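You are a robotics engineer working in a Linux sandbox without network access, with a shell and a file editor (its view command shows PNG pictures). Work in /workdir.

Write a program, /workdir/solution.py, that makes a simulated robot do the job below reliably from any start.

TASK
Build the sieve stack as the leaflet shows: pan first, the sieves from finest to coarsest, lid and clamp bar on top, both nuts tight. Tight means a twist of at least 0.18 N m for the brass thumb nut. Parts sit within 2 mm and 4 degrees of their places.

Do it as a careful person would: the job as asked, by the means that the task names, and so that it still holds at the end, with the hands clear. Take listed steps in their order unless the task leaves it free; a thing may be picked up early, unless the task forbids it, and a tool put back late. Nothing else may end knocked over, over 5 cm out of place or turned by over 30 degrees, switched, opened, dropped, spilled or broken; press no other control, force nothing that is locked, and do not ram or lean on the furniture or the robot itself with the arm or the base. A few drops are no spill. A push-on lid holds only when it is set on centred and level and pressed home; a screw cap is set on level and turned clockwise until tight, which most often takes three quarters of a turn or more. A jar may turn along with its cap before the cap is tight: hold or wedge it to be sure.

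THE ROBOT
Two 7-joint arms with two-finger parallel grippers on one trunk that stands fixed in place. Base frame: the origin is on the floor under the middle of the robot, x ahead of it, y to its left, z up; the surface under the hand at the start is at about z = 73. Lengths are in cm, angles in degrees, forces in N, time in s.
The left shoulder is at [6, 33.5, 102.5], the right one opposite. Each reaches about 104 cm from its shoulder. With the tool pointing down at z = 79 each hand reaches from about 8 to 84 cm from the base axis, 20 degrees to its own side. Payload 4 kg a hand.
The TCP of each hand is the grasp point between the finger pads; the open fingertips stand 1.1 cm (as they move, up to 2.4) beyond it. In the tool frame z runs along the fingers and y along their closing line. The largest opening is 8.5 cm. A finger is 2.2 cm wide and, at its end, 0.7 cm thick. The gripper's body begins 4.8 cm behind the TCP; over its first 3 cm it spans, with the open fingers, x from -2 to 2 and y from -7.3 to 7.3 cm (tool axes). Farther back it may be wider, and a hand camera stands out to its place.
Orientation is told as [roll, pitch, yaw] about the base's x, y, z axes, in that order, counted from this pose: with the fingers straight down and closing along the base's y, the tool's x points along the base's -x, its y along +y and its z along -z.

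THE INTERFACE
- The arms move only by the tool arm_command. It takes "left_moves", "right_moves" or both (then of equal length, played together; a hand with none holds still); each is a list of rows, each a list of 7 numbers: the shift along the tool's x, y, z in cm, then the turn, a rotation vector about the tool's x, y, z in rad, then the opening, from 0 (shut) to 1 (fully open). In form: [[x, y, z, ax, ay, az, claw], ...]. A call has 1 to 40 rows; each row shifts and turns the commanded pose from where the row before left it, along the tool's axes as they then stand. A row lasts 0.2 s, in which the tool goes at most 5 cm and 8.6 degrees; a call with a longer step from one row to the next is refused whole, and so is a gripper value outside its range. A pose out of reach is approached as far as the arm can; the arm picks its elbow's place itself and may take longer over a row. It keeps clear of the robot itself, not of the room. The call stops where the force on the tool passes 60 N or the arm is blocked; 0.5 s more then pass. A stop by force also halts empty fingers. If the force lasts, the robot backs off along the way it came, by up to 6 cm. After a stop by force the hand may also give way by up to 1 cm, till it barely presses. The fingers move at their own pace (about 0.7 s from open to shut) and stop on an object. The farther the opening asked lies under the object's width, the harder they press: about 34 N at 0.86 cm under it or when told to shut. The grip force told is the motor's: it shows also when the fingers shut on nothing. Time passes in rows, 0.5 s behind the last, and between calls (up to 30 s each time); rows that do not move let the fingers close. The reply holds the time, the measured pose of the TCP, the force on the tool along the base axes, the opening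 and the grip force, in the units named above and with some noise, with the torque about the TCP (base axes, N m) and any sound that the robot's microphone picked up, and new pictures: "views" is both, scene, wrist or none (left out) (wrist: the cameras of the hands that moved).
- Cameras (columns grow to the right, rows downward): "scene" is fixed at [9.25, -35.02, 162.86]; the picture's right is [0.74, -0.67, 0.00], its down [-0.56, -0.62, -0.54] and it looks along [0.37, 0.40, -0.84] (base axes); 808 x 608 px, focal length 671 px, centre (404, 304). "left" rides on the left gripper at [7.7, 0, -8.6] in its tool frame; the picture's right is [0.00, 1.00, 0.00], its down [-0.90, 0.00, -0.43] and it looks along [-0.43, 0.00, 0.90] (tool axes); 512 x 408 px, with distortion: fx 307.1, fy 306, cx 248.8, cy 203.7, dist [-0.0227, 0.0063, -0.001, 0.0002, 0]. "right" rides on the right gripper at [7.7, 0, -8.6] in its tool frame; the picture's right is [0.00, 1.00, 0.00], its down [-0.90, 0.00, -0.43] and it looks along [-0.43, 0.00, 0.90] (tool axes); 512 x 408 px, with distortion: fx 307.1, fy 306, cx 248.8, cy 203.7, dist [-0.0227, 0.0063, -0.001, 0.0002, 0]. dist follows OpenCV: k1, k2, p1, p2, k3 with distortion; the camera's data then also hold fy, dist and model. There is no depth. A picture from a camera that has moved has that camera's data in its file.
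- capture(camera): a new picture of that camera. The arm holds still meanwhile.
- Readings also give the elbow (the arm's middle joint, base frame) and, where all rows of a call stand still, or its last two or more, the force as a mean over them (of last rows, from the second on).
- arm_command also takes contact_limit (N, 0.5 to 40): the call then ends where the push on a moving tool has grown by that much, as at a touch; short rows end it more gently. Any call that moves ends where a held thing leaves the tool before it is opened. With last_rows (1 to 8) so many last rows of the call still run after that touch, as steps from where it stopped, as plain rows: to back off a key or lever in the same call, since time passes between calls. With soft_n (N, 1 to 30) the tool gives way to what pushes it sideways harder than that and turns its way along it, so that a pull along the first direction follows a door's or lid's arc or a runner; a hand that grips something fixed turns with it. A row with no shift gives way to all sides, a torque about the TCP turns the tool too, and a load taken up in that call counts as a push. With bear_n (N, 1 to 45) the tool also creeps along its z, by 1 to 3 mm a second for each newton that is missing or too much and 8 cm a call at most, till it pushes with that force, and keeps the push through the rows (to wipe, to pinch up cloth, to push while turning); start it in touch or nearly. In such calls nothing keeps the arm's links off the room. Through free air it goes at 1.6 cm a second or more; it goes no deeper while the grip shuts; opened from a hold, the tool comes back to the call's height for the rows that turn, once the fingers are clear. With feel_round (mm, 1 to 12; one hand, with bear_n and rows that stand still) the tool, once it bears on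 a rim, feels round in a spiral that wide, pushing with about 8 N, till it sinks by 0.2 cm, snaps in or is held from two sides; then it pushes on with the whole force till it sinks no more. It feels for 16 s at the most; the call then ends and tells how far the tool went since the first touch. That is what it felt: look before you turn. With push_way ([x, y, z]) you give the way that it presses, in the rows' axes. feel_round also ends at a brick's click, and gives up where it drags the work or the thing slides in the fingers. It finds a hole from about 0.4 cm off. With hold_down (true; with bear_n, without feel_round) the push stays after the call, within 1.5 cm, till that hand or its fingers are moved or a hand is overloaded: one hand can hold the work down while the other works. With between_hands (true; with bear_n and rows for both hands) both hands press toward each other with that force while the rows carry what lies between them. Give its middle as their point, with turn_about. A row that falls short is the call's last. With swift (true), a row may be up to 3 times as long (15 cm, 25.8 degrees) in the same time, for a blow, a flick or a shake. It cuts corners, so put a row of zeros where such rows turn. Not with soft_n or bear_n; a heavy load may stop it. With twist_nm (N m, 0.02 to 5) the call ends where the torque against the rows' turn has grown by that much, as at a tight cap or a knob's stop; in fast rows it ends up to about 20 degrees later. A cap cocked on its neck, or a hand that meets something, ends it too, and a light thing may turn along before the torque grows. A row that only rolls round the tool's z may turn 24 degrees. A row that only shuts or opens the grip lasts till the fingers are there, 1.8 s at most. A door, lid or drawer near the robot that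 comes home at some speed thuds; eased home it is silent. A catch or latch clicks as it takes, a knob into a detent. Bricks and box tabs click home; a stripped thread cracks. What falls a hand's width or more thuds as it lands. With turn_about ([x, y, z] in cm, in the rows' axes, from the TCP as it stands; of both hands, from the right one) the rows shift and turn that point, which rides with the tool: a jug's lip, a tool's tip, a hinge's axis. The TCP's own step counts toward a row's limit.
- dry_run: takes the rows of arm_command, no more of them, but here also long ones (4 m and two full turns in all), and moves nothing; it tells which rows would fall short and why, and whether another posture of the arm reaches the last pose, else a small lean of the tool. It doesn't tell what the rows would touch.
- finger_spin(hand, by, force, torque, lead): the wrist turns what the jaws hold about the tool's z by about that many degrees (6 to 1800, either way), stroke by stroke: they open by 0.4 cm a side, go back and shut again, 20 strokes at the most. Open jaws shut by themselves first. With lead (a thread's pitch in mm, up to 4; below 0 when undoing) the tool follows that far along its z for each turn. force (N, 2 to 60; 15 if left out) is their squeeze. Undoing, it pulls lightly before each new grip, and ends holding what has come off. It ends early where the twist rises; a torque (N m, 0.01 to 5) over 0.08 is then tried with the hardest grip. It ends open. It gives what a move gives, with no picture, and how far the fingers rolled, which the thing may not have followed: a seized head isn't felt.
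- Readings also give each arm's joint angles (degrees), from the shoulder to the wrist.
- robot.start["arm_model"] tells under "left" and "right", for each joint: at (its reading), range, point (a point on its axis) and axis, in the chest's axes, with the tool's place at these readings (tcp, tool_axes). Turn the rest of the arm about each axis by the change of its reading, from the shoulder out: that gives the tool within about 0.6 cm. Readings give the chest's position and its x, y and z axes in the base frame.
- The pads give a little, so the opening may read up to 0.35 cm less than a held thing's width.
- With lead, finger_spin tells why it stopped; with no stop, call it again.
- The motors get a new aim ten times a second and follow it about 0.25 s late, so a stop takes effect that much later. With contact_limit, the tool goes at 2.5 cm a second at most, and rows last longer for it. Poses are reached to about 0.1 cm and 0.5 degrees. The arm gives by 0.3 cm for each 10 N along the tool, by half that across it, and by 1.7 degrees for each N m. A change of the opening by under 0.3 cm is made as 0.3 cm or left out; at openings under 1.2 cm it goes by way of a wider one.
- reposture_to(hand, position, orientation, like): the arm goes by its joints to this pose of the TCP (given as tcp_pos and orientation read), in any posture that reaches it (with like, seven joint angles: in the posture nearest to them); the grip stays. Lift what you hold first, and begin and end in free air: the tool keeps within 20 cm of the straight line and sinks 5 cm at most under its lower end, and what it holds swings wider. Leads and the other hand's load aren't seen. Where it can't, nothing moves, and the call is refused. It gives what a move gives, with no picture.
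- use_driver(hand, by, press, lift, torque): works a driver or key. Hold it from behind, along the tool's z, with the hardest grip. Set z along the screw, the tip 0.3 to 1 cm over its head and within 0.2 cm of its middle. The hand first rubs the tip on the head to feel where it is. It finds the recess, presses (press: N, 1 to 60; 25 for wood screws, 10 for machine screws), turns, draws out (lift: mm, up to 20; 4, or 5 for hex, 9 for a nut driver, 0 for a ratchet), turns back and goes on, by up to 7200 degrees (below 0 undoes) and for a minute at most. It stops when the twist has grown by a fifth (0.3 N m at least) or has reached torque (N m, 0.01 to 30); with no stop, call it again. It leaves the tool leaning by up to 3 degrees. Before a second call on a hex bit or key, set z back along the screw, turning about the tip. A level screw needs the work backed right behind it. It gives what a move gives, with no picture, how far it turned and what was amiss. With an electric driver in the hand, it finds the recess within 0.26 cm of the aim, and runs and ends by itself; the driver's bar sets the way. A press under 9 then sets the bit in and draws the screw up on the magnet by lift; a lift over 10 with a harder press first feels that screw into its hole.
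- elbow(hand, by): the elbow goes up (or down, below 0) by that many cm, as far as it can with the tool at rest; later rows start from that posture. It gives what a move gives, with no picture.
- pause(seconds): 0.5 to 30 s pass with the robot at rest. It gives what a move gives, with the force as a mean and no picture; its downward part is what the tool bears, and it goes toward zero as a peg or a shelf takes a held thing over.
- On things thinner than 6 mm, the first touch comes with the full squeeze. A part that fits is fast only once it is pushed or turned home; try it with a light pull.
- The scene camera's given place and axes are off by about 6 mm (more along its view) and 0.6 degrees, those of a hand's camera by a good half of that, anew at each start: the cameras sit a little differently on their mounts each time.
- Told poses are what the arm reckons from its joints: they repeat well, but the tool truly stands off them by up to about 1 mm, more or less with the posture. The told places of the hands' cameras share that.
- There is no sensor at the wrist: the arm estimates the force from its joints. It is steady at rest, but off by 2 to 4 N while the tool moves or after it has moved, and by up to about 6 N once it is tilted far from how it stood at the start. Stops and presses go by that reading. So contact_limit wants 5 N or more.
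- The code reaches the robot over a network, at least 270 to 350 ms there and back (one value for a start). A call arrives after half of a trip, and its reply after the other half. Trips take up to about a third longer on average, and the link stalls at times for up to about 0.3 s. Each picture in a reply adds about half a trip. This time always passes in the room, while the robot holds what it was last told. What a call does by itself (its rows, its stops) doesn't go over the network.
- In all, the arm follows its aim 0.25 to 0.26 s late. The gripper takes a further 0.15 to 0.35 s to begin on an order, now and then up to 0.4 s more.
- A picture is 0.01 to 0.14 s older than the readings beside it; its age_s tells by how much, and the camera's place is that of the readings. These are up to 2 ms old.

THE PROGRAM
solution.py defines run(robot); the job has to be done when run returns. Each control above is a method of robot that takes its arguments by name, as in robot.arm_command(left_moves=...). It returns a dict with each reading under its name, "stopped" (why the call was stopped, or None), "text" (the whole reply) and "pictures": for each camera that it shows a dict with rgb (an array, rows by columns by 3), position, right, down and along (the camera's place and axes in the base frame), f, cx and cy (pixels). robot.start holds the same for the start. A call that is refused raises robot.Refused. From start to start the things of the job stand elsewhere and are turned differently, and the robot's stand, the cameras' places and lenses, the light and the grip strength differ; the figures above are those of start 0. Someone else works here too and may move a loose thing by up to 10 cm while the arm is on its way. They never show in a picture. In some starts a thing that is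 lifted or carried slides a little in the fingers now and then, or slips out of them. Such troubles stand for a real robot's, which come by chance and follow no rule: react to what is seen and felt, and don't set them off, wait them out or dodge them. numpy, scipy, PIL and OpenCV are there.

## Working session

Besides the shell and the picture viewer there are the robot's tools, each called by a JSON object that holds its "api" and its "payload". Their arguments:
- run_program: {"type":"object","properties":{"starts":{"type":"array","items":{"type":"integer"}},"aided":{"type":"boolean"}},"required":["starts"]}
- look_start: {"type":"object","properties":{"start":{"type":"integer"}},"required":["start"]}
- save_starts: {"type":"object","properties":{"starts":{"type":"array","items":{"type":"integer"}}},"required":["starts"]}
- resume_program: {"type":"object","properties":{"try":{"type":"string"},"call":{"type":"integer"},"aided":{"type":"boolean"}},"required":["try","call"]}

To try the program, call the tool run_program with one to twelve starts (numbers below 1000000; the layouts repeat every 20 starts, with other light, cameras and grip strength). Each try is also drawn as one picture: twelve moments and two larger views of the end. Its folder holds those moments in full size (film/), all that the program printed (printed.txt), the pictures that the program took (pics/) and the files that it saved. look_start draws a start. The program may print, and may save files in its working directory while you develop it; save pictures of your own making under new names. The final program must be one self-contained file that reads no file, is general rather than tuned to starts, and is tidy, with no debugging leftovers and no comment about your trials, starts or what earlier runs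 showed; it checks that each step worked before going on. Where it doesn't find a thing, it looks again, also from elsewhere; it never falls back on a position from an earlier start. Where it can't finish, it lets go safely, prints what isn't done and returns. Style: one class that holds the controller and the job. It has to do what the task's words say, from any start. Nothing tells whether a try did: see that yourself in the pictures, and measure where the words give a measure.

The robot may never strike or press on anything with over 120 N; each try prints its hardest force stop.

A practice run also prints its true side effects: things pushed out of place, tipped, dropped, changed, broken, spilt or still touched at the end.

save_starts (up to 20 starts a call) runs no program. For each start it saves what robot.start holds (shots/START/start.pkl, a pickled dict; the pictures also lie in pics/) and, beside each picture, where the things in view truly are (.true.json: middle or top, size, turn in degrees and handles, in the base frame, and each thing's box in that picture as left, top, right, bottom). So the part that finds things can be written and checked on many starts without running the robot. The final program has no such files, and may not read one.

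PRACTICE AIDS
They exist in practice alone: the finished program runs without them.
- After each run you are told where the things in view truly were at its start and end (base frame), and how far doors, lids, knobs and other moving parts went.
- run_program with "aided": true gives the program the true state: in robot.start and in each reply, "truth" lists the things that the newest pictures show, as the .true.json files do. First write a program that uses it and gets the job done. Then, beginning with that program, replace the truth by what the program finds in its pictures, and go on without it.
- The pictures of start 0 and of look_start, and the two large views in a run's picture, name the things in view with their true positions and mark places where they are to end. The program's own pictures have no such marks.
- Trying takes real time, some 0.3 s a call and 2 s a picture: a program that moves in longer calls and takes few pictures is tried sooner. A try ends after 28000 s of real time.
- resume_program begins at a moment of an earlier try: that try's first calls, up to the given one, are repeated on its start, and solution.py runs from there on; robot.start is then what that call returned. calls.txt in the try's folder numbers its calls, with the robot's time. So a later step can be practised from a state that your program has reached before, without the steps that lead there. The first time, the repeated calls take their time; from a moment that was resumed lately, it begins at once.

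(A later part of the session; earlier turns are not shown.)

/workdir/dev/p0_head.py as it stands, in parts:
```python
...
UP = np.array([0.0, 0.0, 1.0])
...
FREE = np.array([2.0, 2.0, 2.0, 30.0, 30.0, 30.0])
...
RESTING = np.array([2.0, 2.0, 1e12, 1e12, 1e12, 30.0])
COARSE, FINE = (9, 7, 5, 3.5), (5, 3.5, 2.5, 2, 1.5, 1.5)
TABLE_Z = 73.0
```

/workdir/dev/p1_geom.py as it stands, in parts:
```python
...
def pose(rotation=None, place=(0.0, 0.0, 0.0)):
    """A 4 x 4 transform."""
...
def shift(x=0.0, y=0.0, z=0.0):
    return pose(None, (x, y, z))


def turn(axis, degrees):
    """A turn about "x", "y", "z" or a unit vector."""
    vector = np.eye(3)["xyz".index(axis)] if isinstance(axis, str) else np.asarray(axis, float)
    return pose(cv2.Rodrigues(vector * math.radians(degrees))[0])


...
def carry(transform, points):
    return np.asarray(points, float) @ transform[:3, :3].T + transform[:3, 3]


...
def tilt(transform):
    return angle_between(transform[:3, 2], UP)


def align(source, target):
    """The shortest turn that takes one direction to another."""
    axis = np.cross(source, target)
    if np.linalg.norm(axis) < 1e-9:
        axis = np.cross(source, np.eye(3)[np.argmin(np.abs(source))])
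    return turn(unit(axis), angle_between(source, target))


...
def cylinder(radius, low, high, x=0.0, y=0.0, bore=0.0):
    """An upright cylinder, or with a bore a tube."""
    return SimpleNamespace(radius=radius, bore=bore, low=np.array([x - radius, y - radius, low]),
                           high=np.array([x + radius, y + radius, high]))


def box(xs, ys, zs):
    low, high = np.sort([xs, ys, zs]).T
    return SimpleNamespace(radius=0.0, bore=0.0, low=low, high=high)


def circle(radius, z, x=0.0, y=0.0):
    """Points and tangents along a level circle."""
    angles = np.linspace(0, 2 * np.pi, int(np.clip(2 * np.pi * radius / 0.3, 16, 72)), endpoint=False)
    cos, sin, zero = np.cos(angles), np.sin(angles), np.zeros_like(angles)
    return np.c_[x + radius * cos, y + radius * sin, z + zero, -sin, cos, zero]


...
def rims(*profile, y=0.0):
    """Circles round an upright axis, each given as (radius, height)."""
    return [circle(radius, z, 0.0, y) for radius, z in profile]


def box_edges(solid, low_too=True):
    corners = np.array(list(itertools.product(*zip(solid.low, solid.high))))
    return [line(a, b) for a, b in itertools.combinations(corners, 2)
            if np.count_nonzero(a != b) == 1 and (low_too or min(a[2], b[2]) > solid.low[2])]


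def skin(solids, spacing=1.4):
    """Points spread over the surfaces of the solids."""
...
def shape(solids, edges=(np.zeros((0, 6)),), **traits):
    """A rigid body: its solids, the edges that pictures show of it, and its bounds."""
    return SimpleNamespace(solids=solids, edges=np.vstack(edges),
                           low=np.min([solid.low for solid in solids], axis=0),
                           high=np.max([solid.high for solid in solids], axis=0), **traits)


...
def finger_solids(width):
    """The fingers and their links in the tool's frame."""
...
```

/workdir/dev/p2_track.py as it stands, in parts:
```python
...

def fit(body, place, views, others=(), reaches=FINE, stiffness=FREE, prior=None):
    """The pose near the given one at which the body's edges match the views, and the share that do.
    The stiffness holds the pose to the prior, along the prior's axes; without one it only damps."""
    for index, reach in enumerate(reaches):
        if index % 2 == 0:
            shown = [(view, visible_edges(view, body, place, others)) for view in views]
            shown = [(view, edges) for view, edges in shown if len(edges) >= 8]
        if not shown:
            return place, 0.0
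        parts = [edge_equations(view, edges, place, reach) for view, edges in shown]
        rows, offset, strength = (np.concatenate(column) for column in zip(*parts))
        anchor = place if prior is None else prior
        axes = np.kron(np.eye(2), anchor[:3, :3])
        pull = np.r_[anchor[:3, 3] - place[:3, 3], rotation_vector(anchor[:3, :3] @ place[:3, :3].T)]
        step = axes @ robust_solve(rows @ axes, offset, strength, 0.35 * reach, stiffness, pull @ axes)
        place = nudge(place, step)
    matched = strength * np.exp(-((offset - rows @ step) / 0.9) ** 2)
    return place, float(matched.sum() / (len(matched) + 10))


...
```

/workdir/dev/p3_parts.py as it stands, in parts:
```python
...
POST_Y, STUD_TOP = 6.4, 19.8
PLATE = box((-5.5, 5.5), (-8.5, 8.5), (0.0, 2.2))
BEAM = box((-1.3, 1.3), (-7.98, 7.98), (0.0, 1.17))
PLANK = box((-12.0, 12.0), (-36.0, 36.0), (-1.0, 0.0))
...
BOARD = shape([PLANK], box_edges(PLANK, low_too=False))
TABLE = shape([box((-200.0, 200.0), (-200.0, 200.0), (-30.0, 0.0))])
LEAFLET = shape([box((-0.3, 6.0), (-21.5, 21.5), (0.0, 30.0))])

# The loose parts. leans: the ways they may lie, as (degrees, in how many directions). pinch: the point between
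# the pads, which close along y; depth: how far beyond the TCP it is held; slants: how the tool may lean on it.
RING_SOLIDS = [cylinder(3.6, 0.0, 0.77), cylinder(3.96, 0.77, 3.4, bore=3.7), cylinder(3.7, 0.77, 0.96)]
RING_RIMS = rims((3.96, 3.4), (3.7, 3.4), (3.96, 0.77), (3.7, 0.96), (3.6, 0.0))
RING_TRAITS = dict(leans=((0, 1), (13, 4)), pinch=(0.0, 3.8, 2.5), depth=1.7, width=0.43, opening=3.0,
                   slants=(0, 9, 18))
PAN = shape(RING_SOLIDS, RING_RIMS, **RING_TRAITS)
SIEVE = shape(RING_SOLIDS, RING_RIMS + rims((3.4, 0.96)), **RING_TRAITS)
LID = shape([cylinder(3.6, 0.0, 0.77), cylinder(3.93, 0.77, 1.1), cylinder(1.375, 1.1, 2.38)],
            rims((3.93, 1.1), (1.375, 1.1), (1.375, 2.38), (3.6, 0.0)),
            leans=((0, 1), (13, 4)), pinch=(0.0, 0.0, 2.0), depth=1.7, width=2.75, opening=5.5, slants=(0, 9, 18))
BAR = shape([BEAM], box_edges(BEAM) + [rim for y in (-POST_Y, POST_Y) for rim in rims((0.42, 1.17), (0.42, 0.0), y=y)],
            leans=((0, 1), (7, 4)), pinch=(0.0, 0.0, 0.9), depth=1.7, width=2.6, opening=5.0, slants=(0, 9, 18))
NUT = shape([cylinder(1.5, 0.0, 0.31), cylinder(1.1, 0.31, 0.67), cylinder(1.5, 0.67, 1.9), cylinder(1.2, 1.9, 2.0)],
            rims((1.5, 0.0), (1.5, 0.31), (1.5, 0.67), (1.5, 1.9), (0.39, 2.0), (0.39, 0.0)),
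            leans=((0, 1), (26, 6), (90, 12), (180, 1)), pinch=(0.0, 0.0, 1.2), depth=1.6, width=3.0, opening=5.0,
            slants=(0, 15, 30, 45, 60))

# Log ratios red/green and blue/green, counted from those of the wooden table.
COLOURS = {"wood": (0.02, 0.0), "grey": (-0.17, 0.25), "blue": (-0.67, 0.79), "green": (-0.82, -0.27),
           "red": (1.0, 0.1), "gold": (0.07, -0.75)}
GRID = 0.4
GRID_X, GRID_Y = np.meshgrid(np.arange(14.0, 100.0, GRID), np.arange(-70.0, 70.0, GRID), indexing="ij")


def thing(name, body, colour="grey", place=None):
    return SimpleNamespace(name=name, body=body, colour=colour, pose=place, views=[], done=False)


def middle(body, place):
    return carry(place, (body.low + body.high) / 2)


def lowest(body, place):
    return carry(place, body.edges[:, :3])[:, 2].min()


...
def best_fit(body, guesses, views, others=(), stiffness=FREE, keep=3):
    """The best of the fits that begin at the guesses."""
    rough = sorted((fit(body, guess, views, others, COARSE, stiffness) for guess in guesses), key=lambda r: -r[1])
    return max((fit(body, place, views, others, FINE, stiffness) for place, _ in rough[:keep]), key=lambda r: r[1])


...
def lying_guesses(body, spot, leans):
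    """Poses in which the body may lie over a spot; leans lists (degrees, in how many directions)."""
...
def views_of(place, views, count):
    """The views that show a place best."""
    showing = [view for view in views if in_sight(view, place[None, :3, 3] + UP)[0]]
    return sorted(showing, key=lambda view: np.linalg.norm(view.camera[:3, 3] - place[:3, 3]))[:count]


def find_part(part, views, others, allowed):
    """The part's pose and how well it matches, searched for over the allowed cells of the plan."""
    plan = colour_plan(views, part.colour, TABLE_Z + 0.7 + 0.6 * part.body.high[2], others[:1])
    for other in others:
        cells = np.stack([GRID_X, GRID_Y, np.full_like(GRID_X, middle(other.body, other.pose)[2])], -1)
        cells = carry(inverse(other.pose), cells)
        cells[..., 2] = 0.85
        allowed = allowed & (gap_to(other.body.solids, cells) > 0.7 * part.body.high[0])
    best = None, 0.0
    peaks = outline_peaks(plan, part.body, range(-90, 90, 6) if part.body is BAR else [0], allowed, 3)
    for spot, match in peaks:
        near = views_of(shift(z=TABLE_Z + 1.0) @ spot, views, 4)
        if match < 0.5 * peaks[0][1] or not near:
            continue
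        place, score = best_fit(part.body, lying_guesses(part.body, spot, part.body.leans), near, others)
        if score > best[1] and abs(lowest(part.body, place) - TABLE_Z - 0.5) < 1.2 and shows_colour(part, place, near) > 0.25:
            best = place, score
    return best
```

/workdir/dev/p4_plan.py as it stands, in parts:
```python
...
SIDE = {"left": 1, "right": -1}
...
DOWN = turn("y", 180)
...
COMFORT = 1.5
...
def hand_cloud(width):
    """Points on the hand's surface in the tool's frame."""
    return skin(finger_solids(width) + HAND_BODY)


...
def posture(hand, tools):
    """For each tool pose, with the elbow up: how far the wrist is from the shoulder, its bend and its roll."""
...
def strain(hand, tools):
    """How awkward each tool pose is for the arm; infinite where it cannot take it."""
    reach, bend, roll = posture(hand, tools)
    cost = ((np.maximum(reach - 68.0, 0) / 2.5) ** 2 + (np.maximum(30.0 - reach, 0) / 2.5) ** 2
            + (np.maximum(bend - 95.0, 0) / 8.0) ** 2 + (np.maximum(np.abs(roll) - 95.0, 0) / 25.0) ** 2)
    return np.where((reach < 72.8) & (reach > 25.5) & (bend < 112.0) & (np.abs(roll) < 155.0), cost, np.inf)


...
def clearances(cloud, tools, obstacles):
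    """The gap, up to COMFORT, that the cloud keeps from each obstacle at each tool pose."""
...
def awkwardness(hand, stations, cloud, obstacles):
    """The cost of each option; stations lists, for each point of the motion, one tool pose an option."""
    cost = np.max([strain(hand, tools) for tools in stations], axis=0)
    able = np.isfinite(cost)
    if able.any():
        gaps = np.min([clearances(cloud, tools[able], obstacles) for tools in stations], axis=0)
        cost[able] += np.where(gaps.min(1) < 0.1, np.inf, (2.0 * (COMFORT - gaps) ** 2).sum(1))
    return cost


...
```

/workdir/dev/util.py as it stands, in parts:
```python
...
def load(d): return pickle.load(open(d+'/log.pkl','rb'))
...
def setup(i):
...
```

```bash
cd /workdir && python3 - <<'E'
import re
def sub(f,a,b):
    s=open(f).read(); assert s.count(a)==1,(f,a,s.count(a)); open(f,'w').write(s.replace(a,b))
sub('dev/p2_track.py','''def fit(body, place, views, others=(), reaches=FINE, stiffness=FREE, prior=None):
    """The pose near the given one at which the body's edges match the views, and the share that do.
    The stiffness holds the pose to the prior, along the prior's axes; without one it only damps."""
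''','''def fit(body, place, views, others=(), reaches=FINE, stiffness=FREE, prior=None):
    """The pose near the given one at which the body's edges match the views, and the share that do.
    The stiffness holds the pose to the prior along the prior's axes; without one it damps along the base's."""
    axes = np.eye(6) if prior is None else np.kron(np.eye(2), prior[:3, :3])
''')
sub('dev/p2_track.py','''        axes = np.kron(np.eye(2), anchor[:3, :3])
''','')
s=open('dev/p3_parts.py').read()
a=s.index('# The loose parts.'); b=s.index('# Log ratios')
s=s[:a]+'''# The loose parts. leans: the ways they may lie, as (degrees, in how many directions). pinch: the point between
# the pads, which close along y; depth: how far beyond the TCP it is held; slants: how the tool may lean on it.
# entry: how far it goes down into its seat; play: how far off it may be and still go in.
RING_SOLIDS = [cylinder(3.6, 0.0, 0.77), cylinder(3.96, 0.77, 3.4, bore=3.7), cylinder(3.7, 0.77, 0.96)]
RING_RIMS = rims((3.96, 3.4), (3.7, 3.4), (3.96, 0.77), (3.7, 0.96), (3.6, 0.0))
RING_TRAITS = dict(leans=((0, 1), (13, 4)), pinch=(0.0, 3.745, 2.5), depth=1.7, width=0.5, opening=3.0,
                   slants=(0, 9, 18), entry=0.7, play=0.15)
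PAN = shape(RING_SOLIDS, RING_RIMS, **RING_TRAITS)
SIEVE = shape(RING_SOLIDS, RING_RIMS + rims((3.4, 0.96)), **RING_TRAITS)
LID = shape([cylinder(3.6, 0.0, 0.77), cylinder(3.93, 0.77, 1.1), cylinder(1.375, 1.1, 2.38)],
            rims((3.93, 1.1), (1.375, 1.1), (1.375, 2.38), (3.6, 0.0)),
            leans=((0, 1), (13, 4)), pinch=(0.0, 0.0, 2.0), depth=1.7, width=2.75, opening=5.5,
            slants=(0, 9), entry=0.7, play=0.15)
BAR = shape([BEAM], box_edges(BEAM) + [circle(0.42, z, x) for x in (-POST_Y, POST_Y) for z in (0.0, 1.17)],
            leans=((0, 1), (7, 4)), pinch=(0.0, 0.0, 0.9), depth=1.8, width=2.6, opening=5.0,
            slants=(0, 9, 18), entry=2.3, play=0.12)
NUT = shape([cylinder(1.5, 0.0, 0.31), cylinder(1.1, 0.31, 0.67), cylinder(1.5, 0.67, 1.9), cylinder(1.2, 1.9, 2.0)],
            rims((1.5, 0.0), (1.5, 0.31), (1.5, 0.67), (1.5, 1.9), (0.39, 2.0), (0.39, 0.0)),
            leans=((0, 1), (26, 6), (90, 12), (180, 1)), pinch=(0.0, 0.0, 1.05), depth=1.8, width=3.0, opening=5.0,
            slants=(0, 15, 30, 45, 60, 75, 90, 135), entry=0.3, play=0.08)

# The stack from the bottom up: each part's name, shape, colour, and its place in the frame of the base.
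STACK = [("pan", PAN, "grey", shift(z=1.5)),
         ("finest sieve", SIEVE, "blue", shift(z=4.2)),
         ("fine sieve", SIEVE, "green", shift(z=6.9)),
         ("medium sieve", SIEVE, "gold", shift(z=9.6)),
         ("coarse sieve", SIEVE, "red", shift(z=12.3)),
         ("lid", LID, "grey", shift(z=15.0)),
         ("clamp bar", BAR, "grey", shift(z=17.5) @ turn("z", 90)),
         ("left nut", NUT, "gold", shift(0.0, POST_Y, 19.5)),
         ("right nut", NUT, "gold", shift(0.0, -POST_Y, 19.5))]
NUT_TRAVEL, THREAD_PITCH = 0.8, 0.125

'''+s[b:]
s=s.replace('BEAM = box((-1.3, 1.3), (-7.98, 7.98), (0.0, 1.17))','BEAM = box((-7.98, 7.98), (-1.3, 1.3), (0.0, 1.17))')
s=s.replace('''def thing(name, body, colour="grey", place=None):
    return SimpleNamespace(name=name, body=body, colour=colour, pose=place, views=[], done=False)''','''def thing(name, body, colour="grey", seat=None, place=None):
    """Something on the table. grip is its pose in the frame of the tool that holds it."""
    return SimpleNamespace(name=name, body=body, colour=colour, seat=seat, pose=place, grip=None, views=[], done=False)''')
s=s.replace('0.7 * part.body.high[0])','0.7 * part.body.high[1])')
s+='''

def settled(body, place, score, views, others):
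    """The fit laid flat on the board or the table, if that matches about as well as the free one."""
    lean = 90.0 * round(tilt(place) / 90.0)
    if abs(tilt(place) - lean) > 14.0:
        return place, score
    axis = place[:3, 2] * (1, 1, 0) if lean == 90.0 else UP * math.cos(math.radians(lean))
    centre = middle(body, place)
    flat = shift(*centre) @ align(place[:3, 2], axis) @ shift(*-centre) @ place
    height = lowest(body, flat) - TABLE_Z
    if not -0.6 < height < 1.6:
        return place, score
    flat, flat_score = fit(body, shift(z=(height > 0.5) - height) @ flat, views, others, FINE, RESTING)
    return (flat, flat_score) if flat_score > score - 0.04 else (place, score)
'''
open('dev/p3_parts.py','w').write(s)
E
cat > dev/p5_grasp.py <<'E'
# ---------------------------------------------------------------- holding and setting down

APPROACH, HOVER = 6.0, 1.5


def spun(body, place):
    """The poses in which the body fills the same room."""
    return np.array([place @ turn("z", heading) for heading in range(0, 360, 180 if body is BAR else 15)])


def holds(body, slants):
    """The tool's poses in the body's frame, each with the cost of its slant."""
    tips = skin(finger_solids(body.width)[::6])
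    for slant, side in itertools.product({*slants, *(-one for one in slants)}, (0, 180) if body.pinch[1] else (0,)):
        hold = shift(*body.pinch) @ turn("y", slant) @ turn("z", side) @ DOWN @ shift(z=-body.depth)
        raised = max(0.3 - carry(hold, tips)[:, 2].min(), 0.0) if abs(slant) < 70 else 0.3
        yield 0.03 * abs(slant), shift(z=raised) @ hold


def grasp_cloud(body):
    """Points on the hand as it is open round the body, and on its fingers as they hold it."""
    return np.vstack([hand_cloud(body.opening), skin(finger_solids(body.width)[::6])])


def pick_costs(hand, body, tools, obstacles):
    return awkwardness(hand, [tools, tools @ shift(z=-APPROACH)], grasp_cloud(body), obstacles)


def best_place(hand, body, hold, target, obstacles):
    """The cost and the pose of the best of the target's places for a body that is held so."""
    tools = target.places @ hold
    stations = [tools, shift(z=body.entry + HOVER) @ tools]
    stations += [target.places @ turn("z", -angle) @ hold for angle in target.screwing]
    costs = awkwardness(hand, stations, grasp_cloud(body), obstacles) + target.costs
    return costs.min(), target.places[costs.argmin()]


def best_grasp(hand, part, slants, target, obstacles):
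    """The best way for the hand to take the part to the target: its cost, the part's pose turned so that
    the pads close along its y, and the tool's pose in that frame."""
    places = spun(part.body, part.pose)
    options = []
    for cost, hold in holds(part.body, slants):
        costs = cost + pick_costs(hand, part.body, places @ hold, obstacles)
        options.append((costs.min(), places[costs.argmin()], hold))
    best = np.inf, None, None
    for cost, place, hold in sorted(options, key=lambda option: option[0]):
        if cost < best[0]:
            cost += best_place(hand, part.body, hold, target, obstacles)[0]
            best = min(best, (cost, place, hold), key=lambda option: option[0])
    return best


def seat_target(body, seat):
    """The poses in which a body sits in its seat."""
    return SimpleNamespace(places=spun(body, seat), costs=0.0, screwing=(90, 180) if body is NUT else ())


def rest_target(body, spot):
    """The poses in which a body may be set down on a spot. A nut rights itself from a lean, or is laid on its side."""
    leans = {0: 0.0, 15: 0.5, -15: 0.5, 30: 1.5, -30: 1.5, 90: 8.0, -90: 8.0} if body is NUT else {0: 0.0}
    places, costs = [], []
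    for lean, cost in leans.items():
        place = turn("y", lean) @ shift(*-middle(body, np.eye(4)))
        place = shift(z=-lowest(body, place)) @ place
        places += [spot @ turn("z", heading) @ place for heading in range(0, 360, 30)]
        costs += [cost] * 12
    return SimpleNamespace(places=np.array(places), costs=np.array(costs), screwing=())
E
cat > dev/t11.py <<'E'
# offline grasp planning on all layouts
from util import *
cv2.setNumThreads(1)
def one(i):
    V,T,base=setup(i); res=dict(); S=pickle.load(open(f'dev/cache/s{i}.pkl','rb'))
    order=[5,0,1,2,3,4,6]+sorted([7,8],key=lambda k:-S[k][1][1,3])
    P=[thing(n,b,c,seat,S[k][1]) for (n,b,c,seat),k in zip(STACK,order)]
    P[6].pose=P[6].pose@turn('z',90)
    tl=[t for t in T if 'leaf' in t['name']][0]
    L=thing('l',LEAFLET,place=shift(tl['centre'][0],tl['centre'][1],73)@turn('z',tl['yaw']+90)@shift(-9.6)@turn('y',27))
    fixed=[thing('t',TABLE,place=shift(z=73)),thing('b',BOARD,place=base.pose@shift(3)),base,L]; out=[]
    for p in P:
        t0=time.time(); obs=fixed+[o for o in P if o is not p]; R=[]
        relay=p.body is NUT and tilt(p.pose)>10
        for h in SIDE:
            tg=rest_target(p.body,base.pose@shift(4,23*SIDE[h])) if relay else seat_target(p.body,base.pose@p.seat)
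            c,pl,hold=best_grasp(h,p,p.body.slants if relay or p.body is not NUT else (0,),tg,obs)
            if pl is None: R.append((c,h[0],0,0,0,0)); continue
            c2,g=best_place(h,p.body,hold,tg,obs)
            R.append((c,h[0],180-tilt(hold),180-tilt(pl@hold),c2,tilt(g)))
        R.sort(); r=R[0]
        out.append('%s%s %s %.1f/%.1f s%.0f l%.0f%s'%(p.name[:6],'*' if relay else '',r[1],r[0],r[4],r[2],r[3],' r%.0f'%r[5] if relay else ''))
        p.pose=base.pose@p.seat
    return '%d %.1fs '%(i,time.time()-t0)+' | '.join(out)
if __name__=='__main__':
    from multiprocessing import Pool
    with Pool(2) as P:
        for r in P.imap(one,[int(a) for a in sys.argv[1:]] or range(20)): print(r)
E
time python3 dev/t11.py
```

```text
0 0.1s pan l 1.0/0.7 s9 l9 | finest l 0.4/0.4 s0 l1 | fine s r 0.4/0.4 s0 l0 | medium l 0.4/0.4 s0 l0 | coarse l 0.4/0.4 s0 l0 | lid r 0.6/0.5 s0 l0 | clamp  r 5.8/2.0 s9 l9 | left n* l 5.2/1.3 s30 l9 r15 | right * l inf/0.0 s0 l0 r0
1 0.0s pan r 1.0/0.7 s9 l9 | finest l 0.4/0.4 s0 l8 | fine s r 0.4/0.4 s0 l0 | medium l 0.4/0.4 s0 l12 | coarse l 0.4/0.4 s0 l0 | lid r 0.8/0.5 s0 l1 | clamp  l 5.9/2.0 s9 l9 | left n l 3.9/0.3 s0 l3 | right  r 3.8/0.3 s0 l4
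2 0.0s pan r 1.0/0.7 s9 l17 | finest l 0.4/0.4 s0 l1 | fine s r 0.4/0.4 s0 l4 | medium l 0.4/0.4 s0 l11 | coarse l 0.4/0.4 s0 l0 | lid l 1.4/0.9 s9 l8 | clamp  l inf/0.0 s0 l0 | left n l 3.0/0.3 s0 l2 | right  r 3.6/0.3 s0 l3
3 0.0s pan l 1.0/0.7 s9 l9 | finest l 0.4/0.4 s0 l0 | fine s r 0.4/0.4 s0 l1 | medium l 0.4/0.4 s0 l11 | coarse l 0.4/0.4 s0 l0 | lid r 0.7/0.5 s0 l0 | clamp  r 5.8/2.0 s9 l9 | left n l 3.5/0.3 s0 l4 | right  r 2.3/0.3 s0 l0
4 0.1s pan l 1.0/0.7 s9 l9 | finest l 0.4/0.4 s0 l0 | fine s l 0.4/0.4 s0 l15 | medium l 0.4/0.4 s0 l0 | coarse l 0.4/0.4 s0 l0 | lid r 0.9/0.5 s0 l2 | clamp  l inf/0.0 s0 l0 | left n l 2.9/0.3 s0 l2 | right * r 9.9/2.7 s75 l23 r30
5 0.2s pan r 1.0/0.7 s9 l9 | finest l 0.4/0.4 s0 l0 | fine s l 0.4/0.4 s0 l0 | medium l 0.4/0.4 s0 l11 | coarse l 0.4/0.4 s0 l0 | lid l 0.7/0.5 s0 l1 | clamp  l 5.2/2.0 s9 l9 | left n l 4.0/0.3 s0 l5 | right * r 4.6/1.2 s15 l38 r15
6 0.0s pan l 1.0/0.7 s9 l8 | finest l 0.4/0.4 s0 l1 | fine s l 0.4/0.4 s0 l14 | medium l 0.4/0.4 s0 l0 | coarse l 0.4/0.4 s0 l0 | lid l 0.7/0.5 s0 l0 | clamp  l 8.7/2.2 s18 l18 | left n l 3.0/0.3 s0 l3 | right  r 2.5/0.3 s0 l1
7 0.2s pan r 1.0/0.7 s9 l9 | finest l 0.4/0.4 s0 l0 | fine s l 0.4/0.4 s0 l19 | medium l 0.4/0.4 s0 l12 | coarse r 0.4/0.4 s0 l13 | lid l 0.7/0.5 s0 l0 | clamp  l inf/0.0 s0 l0 | left n l 2.5/0.3 s0 l1 | right * r 5.0/1.2 s15 l18 r15
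8 0.0s pan l 1.0/0.7 s9 l9 | finest l 0.4/0.4 s0 l6 | fine s r 0.4/0.4 s0 l1 | medium l 0.4/0.4 s0 l0 | coarse l 0.4/0.4 s0 l1 | lid r 0.7/0.5 s0 l0 | clamp  l 3.7/2.0 s9 l9 | left n l 2.6/0.3 s0 l0 | right  r 2.7/0.3 s0 l1
9 0.0s pan l 1.0/0.7 s9 l9 | finest l 0.4/0.4 s0 l17 | fine s l 0.4/0.4 s0 l1 | medium l 0.4/0.4 s0 l13 | coarse l 0.4/0.4 s0 l1 | lid r 1.6/0.9 s9 l9 | clamp  l inf/0.0 s0 l0 | left n* l 19.5/10.9 s135 l40 r90 | right  r 3.0/0.5 s0 l3
10 0.0s pan l 1.0/0.7 s9 l9 | finest l 0.4/0.4 s0 l7 | fine s r 0.4/0.4 s0 l0 | medium l 0.4/0.4 s0 l10 | coarse l 0.4/0.4 s0 l0 | lid r 0.8/0.5 s0 l1 | clamp  l 6.7/2.0 s9 l8 | left n l 6.4/0.3 s0 l3 | right  r 2.8/0.3 s0 l1
11 0.1s pan r 1.0/0.7 s9 l9 | finest l 0.4/0.4 s0 l9 | fine s r 0.4/0.4 s0 l1 | medium l 0.4/0.4 s0 l0 | coarse l 0.4/0.4 s0 l0 | lid r 0.9/0.5 s0 l2 | clamp  r 5.1/2.0 s9 l8 | left n l 3.9/0.3 s0 l3 | right  r 3.4/0.3 s0 l3
12 0.0s pan l 1.0/0.7 s9 l9 | finest l 0.4/0.4 s0 l7 | fine s r 0.4/0.4 s0 l6 | medium l 0.4/0.4 s0 l13 | coarse l 0.4/0.4 s0 l0 | lid r 1.6/0.9 s9 l10 | clamp  l 11.3/2.2 s18 l20 | left n* l 4.5/1.2 s15 l16 r15 | right  r 2.6/0.3 s0 l1
13 0.0s pan l 1.0/0.7 s9 l25 | finest l 0.4/0.4 s0 l0 | fine s r 0.4/0.4 s0 l14 | medium l 0.4/0.4 s0 l0 | coarse l 0.4/0.4 s0 l0 | lid r 0.7/0.5 s0 l1 | clamp  r 5.5/2.0 s9 l8 | left n l 2.4/0.3 s0 l1 | right  r 2.6/0.3 s0 l2
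14 0.0s pan l 1.0/0.7 s9 l9 | finest l 4.3/2.1 s18 l15 | fine s r 1.0/0.9 s0 l8 | medium l 0.4/0.4 s0 l0 | coarse l 0.4/0.4 s0 l14 | lid r 1.6/1.3 s9 l12 | clamp  l inf/0.0 s0 l0 | left n* l 4.6/1.3 s30 l4 r15 | right  l 2.4/0.3 s0 l4
15 0.0s pan l 1.0/0.7 s9 l9 | finest l 0.4/0.4 s0 l1 | fine s r 0.4/0.4 s0 l1 | medium l 0.4/0.4 s0 l14 | coarse l 0.4/0.4 s0 l1 | lid l inf/0.0 s0 l0 | clamp  l 5.1/2.2 s18 l15 | left n* l 5.5/1.3 s30 l5 r15 | right  r 3.5/0.5 s0 l5
16 0.0s pan r 1.0/0.7 s9 l9 | finest l 0.4/0.4 s0 l0 | fine s l 0.4/0.4 s0 l0 | medium l 0.4/0.4 s0 l0 | coarse l 0.4/0.4 s0 l0 | lid r 0.7/0.5 s0 l13 | clamp  l 6.5/2.0 s9 l9 | left n* l 5.8/1.3 s30 l9 r15 | right  l 3.6/0.3 s0 l3
17 0.1s pan l 1.0/0.7 s9 l8 | finest l 0.4/0.4 s0 l8 | fine s l 0.4/0.4 s0 l3 | medium l 0.4/0.4 s0 l9 | coarse l 0.4/0.4 s0 l0 | lid r 0.6/0.5 s0 l1 | clamp  l inf/0.0 s0 l0 | left n l 2.4/0.3 s0 l1 | right  r 3.2/0.3 s0 l3
18 0.2s pan r 1.0/0.7 s9 l9 | finest l 0.4/0.4 s0 l16 | fine s r 0.4/0.4 s0 l0 | medium l 0.4/0.4 s0 l14 | coarse l 0.4/0.4 s0 l0 | lid r 0.7/0.5 s0 l1 | clamp  r 6.5/2.0 s9 l9 | left n l 3.5/0.3 s0 l4 | right * r 4.8/1.3 s30 l11 r15
19 0.0s pan l 1.0/0.7 s9 l7 | finest l 0.4/0.4 s0 l0 | fine s r 0.4/0.4 s0 l0 | medium l 0.4/0.4 s0 l14 | coarse l 0.4/0.4 s0 l8 | lid r 0.7/0.5 s0 l0 | clamp  l 9.3/2.2 s18 l18 | left n l 3.5/0.3 s0 l3 | right  r 2.7/0.3 s0 l3
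real	0m25.189s
user	0m48.356s
sys	0m1.054s
```

```bash
cd /workdir && cat > dev/t12.py <<'E'
from util import *
cv2.setNumThreads(1)
def scene(i):
    V,T,base=setup(i); S=pickle.load(open(f'dev/cache/s{i}.pkl','rb'))
    order=[5,0,1,2,3,4,6]+sorted([7,8],key=lambda k:-S[k][1][1,3])
    P=[thing(n,b,c,seat,S[k][1]) for (n,b,c,seat),k in zip(STACK,order)]
    P[6].pose=P[6].pose@turn('z',90)
    tl=[t for t in T if 'leaf' in t['name']][0]
    L=thing('leaf',LEAFLET,place=shift(tl['centre'][0],tl['centre'][1],73)@turn('z',tl['yaw']+90)@shift(-9.6)@turn('y',27))
    return V,T,base,P,[thing('table',TABLE,place=shift(z=73)),thing('board',BOARD,place=base.pose@shift(3)),base,L]
if __name__=='__main__':
  for i,k in ((2,6),(4,6),(7,6),(9,6),(14,6),(17,6),(15,5),(0,8),(9,7),(12,6)):
    V,T,base,P,fixed=scene(i); p=P[k]
    for q in P[:k]: q.pose=base.pose@q.seat
    m=middle(p.body,p.pose); t=min(T,key=lambda t:np.linalg.norm(m-t['centre']))
    print(i,p.name,m.round(1),'base',base.pose[:2,3],'axis',p.pose[:3,2].round(2),'x',p.pose[:3,0].round(2),t['centre'],t['tilt'],t['yaw'])
    obs=fixed+[o for o in P if o is not p]
    for h in SIDE:
        best=[]
        for c,hold in holds(p.body,p.body.slants):
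            tools=spun(p.body,p.pose)@hold; s=np.maximum(strain(h,tools),strain(h,tools@shift(z=-6)))
            g=clearances(grasp_cloud(p.body),tools,obs)
            for a,b,tl in zip(s,g,tools): best.append((np.isinf(a),-b.min(),a,obs[b.argmin()].name,c/.03,posture(h,tl[None])))
        best.sort(key=lambda r:r[:2]); r=best[0]; print('   ',h,'gap %.2f strain %.1f %s slant %.0f'%(-r[1],r[2],r[3],r[4]),np.array(r[5]).ravel().round())
E
python3 dev/t12.py
```

```text
2 clamp bar [64.9 14.1 74.7] base [53.5 14. ] axis [-0.17  0.05  0.98] x [-0.    1.   -0.05] [65.0, 14.0, 74.6] 0 -90.0
    left gap -0.26 strain 0.0 medium sieve slant 18 [ 60.  54. -43.]
    right gap -0.26 strain 1.1 medium sieve slant 18 [  66.   47. -121.]
4 clamp bar [69.1  1.8 73.9] base [53.5  4. ] axis [-0.28 -0.13  0.95] x [-0.26  0.96  0.05] [68.9, 1.7, 74.5] 16 105.0
    left gap -0.48 strain 5.4 board slant 9 [ 69.  69. 152.]
    right gap -0.48 strain 0.0 board slant 9 [61. 33. 86.]
7 clamp bar [59.9  9.  74.8] base [48.5  9. ] axis [-0.04 -0.    1.  ] x [-0.  1.  0.] [60.0, 9.0, 74.6] 0 -90.0
    left gap 0.10 strain 0.0 fine sieve slant 18 [55. 38. 94.]
    right gap 0.09 strain 0.5 fine sieve slant 18 [  62.   45. -111.]
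9 clamp bar [70.1  9.2 74.4] base [58.5  9. ] axis [-0.03  0.02  1.  ] x [ 0.01  1.   -0.02] [70.0, 9.0, 74.6] 0 -90.0
    left gap 0.09 strain 1.7 board slant 9 [ 70.  74. 118.]
    right gap 0.09 strain 2.6 board slant 18 [  72.   68. -115.]
14 clamp bar [72.8 14.  74.3] base [58.5 14. ] axis [-0.01 -0.01  1.  ] x [-0.81  0.58 -0.  ] [72.7, 14.0, 74.6] 0 145.0
    left gap -0.04 strain 0.0 board slant 18 [ 60.  34. -21.]
    right gap -0.03 strain inf board slant 9 [ 84.  96. 112.]
17 clamp bar [55.   4.  74.6] base [43.5  4. ] axis [-0.05 -0.    1.  ] x [0. 1. 0.] [55.0, 4.0, 74.6] 0 -90.0
    left gap 0.07 strain 0.0 fine sieve slant 18 [ 62.  66. -40.]
    right gap 0.07 strain 0.2 fine sieve slant 18 [  55.   34. -105.]
15 lid [74.6 -6.7 74.8] base [58.5  9. ] axis [ 0.22 -0.    0.98] x [ 0.9  -0.39 -0.2 ] [74.7, -6.7, 75.0] 13 -150.0
    left gap 1.25 strain inf board slant 9 [  90.  111. -145.]
    right gap 1.25 strain inf board slant 9 [ 85. 113. 167.]
0 right nut [ 65.2 -31.4  74.2] base [48.5  4. ] axis [-0.96 -0.19 -0.22] x [-0.22  0.    0.98] [65.6, -31.3, 74.5] 91 82.0
    left gap -0.59 strain 3.2 table slant 75 [  72.   51. -105.]
    right gap -0.14 strain 0.0 table slant 90 [54. 34. 24.]
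9 left nut [75.6 35.6 74.5] base [58.5  9. ] axis [ 0.98 -0.15 -0.09] x [-0.1  -0.05 -0.99] [75.5, 35.5, 74.5] 90 85.0
    left gap 0.16 strain 0.0 table slant 135 [50.  8.  3.]
    right gap -2.23 strain 1.6 table slant 135 [71. 15. 14.]
12 clamp bar [70.   4.  74.8] base [58.5  4. ] axis [-0.01  0.03  1.  ] x [ 0.01  1.   -0.03] [70.0, 4.0, 74.6] 0 -90.0
    left gap 0.37 strain 0.0 fine sieve slant 18 [67. 59. 99.]
    right gap 0.34 strain 3.2 fine sieve slant 9 [72. 78. 62.]
```

```bash
cd /workdir && python3 - <<'E'
def sub(f,a,b):
    s=open(f).read(); assert s.count(a)==1,(f,a,s.count(a)); open(f,'w').write(s.replace(a,b))
s=open('dev/p3_parts.py').read()
a=s.index('# The loose parts.'); b=s.index('# The stack from')
s=s[:a]+'''# The loose parts.
#   leans    the ways it may lie, as (degrees, in how many directions)
#   pinch    the point between the pads, which close along y; it lies depth beyond the TCP
#   floor    the height under which the fingertips may not go
#   slants   how far the tool may lean about the closing line; slides: how far it may hold off the pinch
#   entry    how far it goes down into its seat; play: how far off it may be and still go in
RING_SOLIDS = [cylinder(3.6, 0.0, 0.77), cylinder(3.96, 0.77, 3.4, bore=3.7), cylinder(3.7, 0.77, 0.96)]
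RING_RIMS = rims((3.96, 3.4), (3.7, 3.4), (3.96, 0.77), (3.7, 0.96), (3.6, 0.0))
RING_TRAITS = dict(leans=((0, 1), (13, 4)), pinch=(0.0, 3.745, 2.5), depth=1.7, floor=1.3, width=0.5, opening=3.0,
                   slants=(0, 9, 18, 27), slides=(0,), entry=0.7, play=0.15)
PAN = shape(RING_SOLIDS, RING_RIMS, **RING_TRAITS)
SIEVE = shape(RING_SOLIDS, RING_RIMS + rims((3.4, 0.96)), **RING_TRAITS)
LID = shape([cylinder(3.6, 0.0, 0.77), cylinder(3.93, 0.77, 1.1), cylinder(1.375, 1.1, 2.38)],
            rims((3.93, 1.1), (1.375, 1.1), (1.375, 2.38), (3.6, 0.0)),
            leans=((0, 1), (13, 4)), pinch=(0.0, 0.0, 1.9), depth=1.8, floor=1.35, width=2.75, opening=5.5,
            slants=(0, 9, 18, 27), slides=(0,), entry=0.7, play=0.15)
BAR = shape([BEAM], box_edges(BEAM) + [circle(0.42, z, x) for x in (-POST_Y, POST_Y) for z in (0.0, 1.17)],
            leans=((0, 1), (7, 4)), pinch=(0.0, 0.0, 0.85), depth=1.8, floor=0.28, width=2.6, opening=4.5,
            slants=(0, 9, 18, 27), slides=(0, 2, 3.3), entry=2.3, play=0.12)
NUT = shape([cylinder(1.5, 0.0, 0.31), cylinder(1.1, 0.31, 0.67), cylinder(1.5, 0.67, 1.9), cylinder(1.2, 1.9, 2.0)],
            rims((1.5, 0.0), (1.5, 0.31), (1.5, 0.67), (1.5, 1.9), (0.39, 2.0), (0.39, 0.0)),
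            leans=((0, 1), (26, 6), (90, 12), (180, 1)), pinch=(0.0, 0.0, 1.05), depth=1.8, floor=0.3, width=3.0,
            opening=5.0, slants=(0, 15, 30, 45, 60, 75, 90, 135), slides=(0,), entry=0.3, play=0.08)

'''+s[b:]
open('dev/p3_parts.py','w').write(s)
s=open('dev/p5_grasp.py').read()
a=s.index('def holds'); b=s.index('def grasp_cloud')
s=s[:a]+'''def either_way(values):
    return sorted({*values, *(-value for value in values)})


def holds(body, slants):
    """The tool's poses in the body's frame, each with the cost of its slant and slide."""
    tips = skin(finger_solids(body.width)[::6])
    sides = (0, 180) if body.pinch[1] else (0,)
    for slant, slide, side in itertools.product(either_way(slants), either_way(body.slides), sides):
        hold = shift(slide) @ shift(*body.pinch) @ turn("y", slant) @ turn("z", side) @ DOWN @ shift(z=-body.depth)
        raised = max(body.floor - carry(hold, tips)[:, 2].min(), 0.0) if abs(slant) < 70 else 0.3
        yield 0.05 * abs(slant) + 0.3 * abs(slide), shift(z=raised) @ hold


'''+s[b:]
open('dev/p5_grasp.py','w').write(s)
sub('dev/p4_plan.py','''        cost[able] += np.where(gaps.min(1) < 0.1, np.inf, (2.0 * (COMFORT - gaps) ** 2).sum(1))
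''','''        below = np.array([other.body is TABLE or other.body is BOARD for other in obstacles])
        gaps = np.where(below, np.minimum(4.0 * gaps + 0.3, COMFORT), gaps)
        cost[able] += np.where(gaps.min(1) < 0.1, np.inf, (2.0 * (COMFORT - gaps) ** 2).sum(1))
''')
E
cat > dev/t11.py <<'E'
# offline grasp planning on all layouts
from t12 import *
def one(i):
    V,T,base,P,fixed=scene(i); out=[]
    f=f'dev/cache/c{i}.pkl'
    if not os.path.exists(f):
        for p in P:
            m=middle(p.body,p.pose); t=min(T,key=lambda t:np.linalg.norm(m-t['centre']))
            cv=[v for v in V if isinstance(v.tag,tuple) and np.allclose(v.tag[2],t['centre'])]
            oth=[base]+[o for o in P if o is not p]; vs=cv+views_of(p.pose,[v for v in V if v.tag in('calib','survey')],3)
            g=[p.pose]+lying_guesses(p.body,shift(m[0],m[1])@turn('z',np.degrees(math.atan2(p.pose[1,0],p.pose[0,0]))),p.body.leans)
            p.pose,sc=settled(p.body,*best_fit(p.body,g,vs,oth),vs,oth)
            e=middle(p.body,p.pose)-t['centre']
            if np.abs(e).max()>.2 or abs(tilt(p.pose)-t['tilt'])>2.5: print('   ',i,p.name,e.round(2),round(tilt(p.pose),1),t['tilt'],round(sc,2))
        pickle.dump([p.pose for p in P],open(f,'wb'))
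    for p,q in zip(P,pickle.load(open(f,'rb'))): p.pose=q
    for p in P:
        t0=time.time(); obs=fixed+[o for o in P if o is not p]; R=[]
        relay=p.body is NUT and tilt(p.pose)>10
        for h in SIDE:
            tg=rest_target(p.body,base.pose@shift(4,23*SIDE[h])) if relay else seat_target(p.body,base.pose@p.seat)
            c,pl,hold=best_grasp(h,p,p.body.slants if relay or p.body is not NUT else (0,),tg,obs)
            if pl is None: R.append((c,h[0],0,0,0,0,0)); continue
            c2,g=best_place(h,p.body,hold,tg,obs)
            c+=0.15*max(0,-SIDE[h]*(p.pose[1,3]-base.pose[1,3]))
            R.append((c,h[0],180-tilt(hold),180-tilt(pl@hold),c2,tilt(g),carry(hold,[0,0,p.body.depth])[0]))
        R.sort(); r=R[0]
        if r[0]>1.1 or r[2]>10: out.append('%s%s %s %.1f/%.1f s%.0f l%.0f%s%s'%(p.name[:6],'*' if relay else '',r[1],r[0],r[4],r[2],r[3],' r%.0f'%r[5] if relay else '',' x%.0f'%r[6] if p.body is BAR else ''))
        p.pose=base.pose@p.seat
    return '%d '%(i)+' | '.join(out)
if __name__=='__main__':
    from multiprocessing import Pool
    with Pool(2) as P:
        for r in P.imap(one,[int(a) for a in sys.argv[1:]] or range(20)): print(r)
E
time python3 dev/t11.py
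```

```text
    1 fine sieve [ 0.21 -0.03 -0.  ] 0.0 0 0.52
    2 fine sieve [-0.21  0.12 -0.  ] 0.0 0 0.51
    2 lid [-0.22  0.05 -0.01] 0.0 0 0.53
    4 lid [ 0.07  0.21 -0.01] 0.0 0 0.54
    7 pan [ 0.02  0.24 -0.  ] 0.0 0 0.4
    14 coarse sieve [-0.04  0.07 -0.21] 13.3 13 0.55
    10 clamp bar [ 0.03 -0.1  -0.22] 9.9 10 0.72
    18 lid [-0.03  0.21 -0.01] 0.0 0 0.62
0 pan r 1.2/0.7 s9 l9 | clamp  r 1.1/0.1 s0 l0 x-3 | left n* l 0.8/0.0 s15 l15 r0 | right * r 8.3/4.0 s75 l18 r15
1 pan r 1.2/0.7 s9 l9 | clamp  r 1.1/0.1 s0 l0 x-3
2 pan r 1.2/0.7 s9 l21 | clamp  l 1.9/0.0 s18 l18 x-3
3 pan r 1.2/0.7 s9 l9 | clamp  r 1.5/0.1 s9 l9 x3
4 pan r 1.2/0.7 s9 l9 | clamp  l 2.5/0.2 s27 l27 x2 | right * r 4.2/1.0 s45 l45 r15
5 pan r 1.2/0.7 s9 l9 | clamp  r 1.1/0.1 s0 l0 x-3
6 pan r 1.2/0.7 s9 l19 | clamp  l 1.7/0.1 s9 l9 x-3
7 pan r 1.2/0.7 s9 l9 | clamp  r 1.9/0.0 s18 l17 x3
8 pan r 1.2/0.7 s9 l9 | clamp  l 1.1/0.1 s0 l0 x3
9 pan r 1.2/0.7 s9 l9 | clamp  l 1.9/0.0 s18 l18 x3 | left n* l 10.8/3.9 s90 l11 r30
10 pan r 1.2/0.7 s9 l9 | clamp  l 1.5/0.1 s0 l10 x3
11 pan r 1.2/0.7 s9 l9 | clamp  r 1.5/0.1 s9 l9 x3
12 pan r 1.2/0.7 s9 l9 | clamp  r 1.9/0.0 s18 l18 x3
13 pan r 1.2/0.7 s9 l7 | clamp  r 1.1/0.1 s0 l0 x-3
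14 pan r 1.4/1.0 s9 l9 | finest l 3.1/1.5 s27 l23 | lid r 1.3/0.9 s9 l6 | clamp  l 1.1/0.1 s0 l0 x3 | left n* l 1.6/0.1 s30 l14 r0 | right  r 2.7/2.7 s0 l0
15 pan r 1.2/0.7 s9 l9 | lid r 1.9/0.5 s27 l15 | clamp  l 1.9/0.3 s18 l15 x2 | left n* l 1.6/0.1 s30 l12 r0
16 pan r 1.2/0.7 s9 l9 | clamp  r 1.1/0.1 s0 l0 x3
17 pan r 1.2/0.7 s9 l9 | clamp  l 1.9/0.0 s18 l18 x-3
18 pan r 1.2/0.7 s9 l9 | clamp  r 3.2/0.1 s9 l9 x-3 | right * r 1.9/0.4 s30 l14 r0
19 pan r 1.7/0.7 s9 l6 | clamp  l 1.9/0.1 s9 l9 x3
real	1m26.583s
user	2m51.058s
sys	0m0.860s
```

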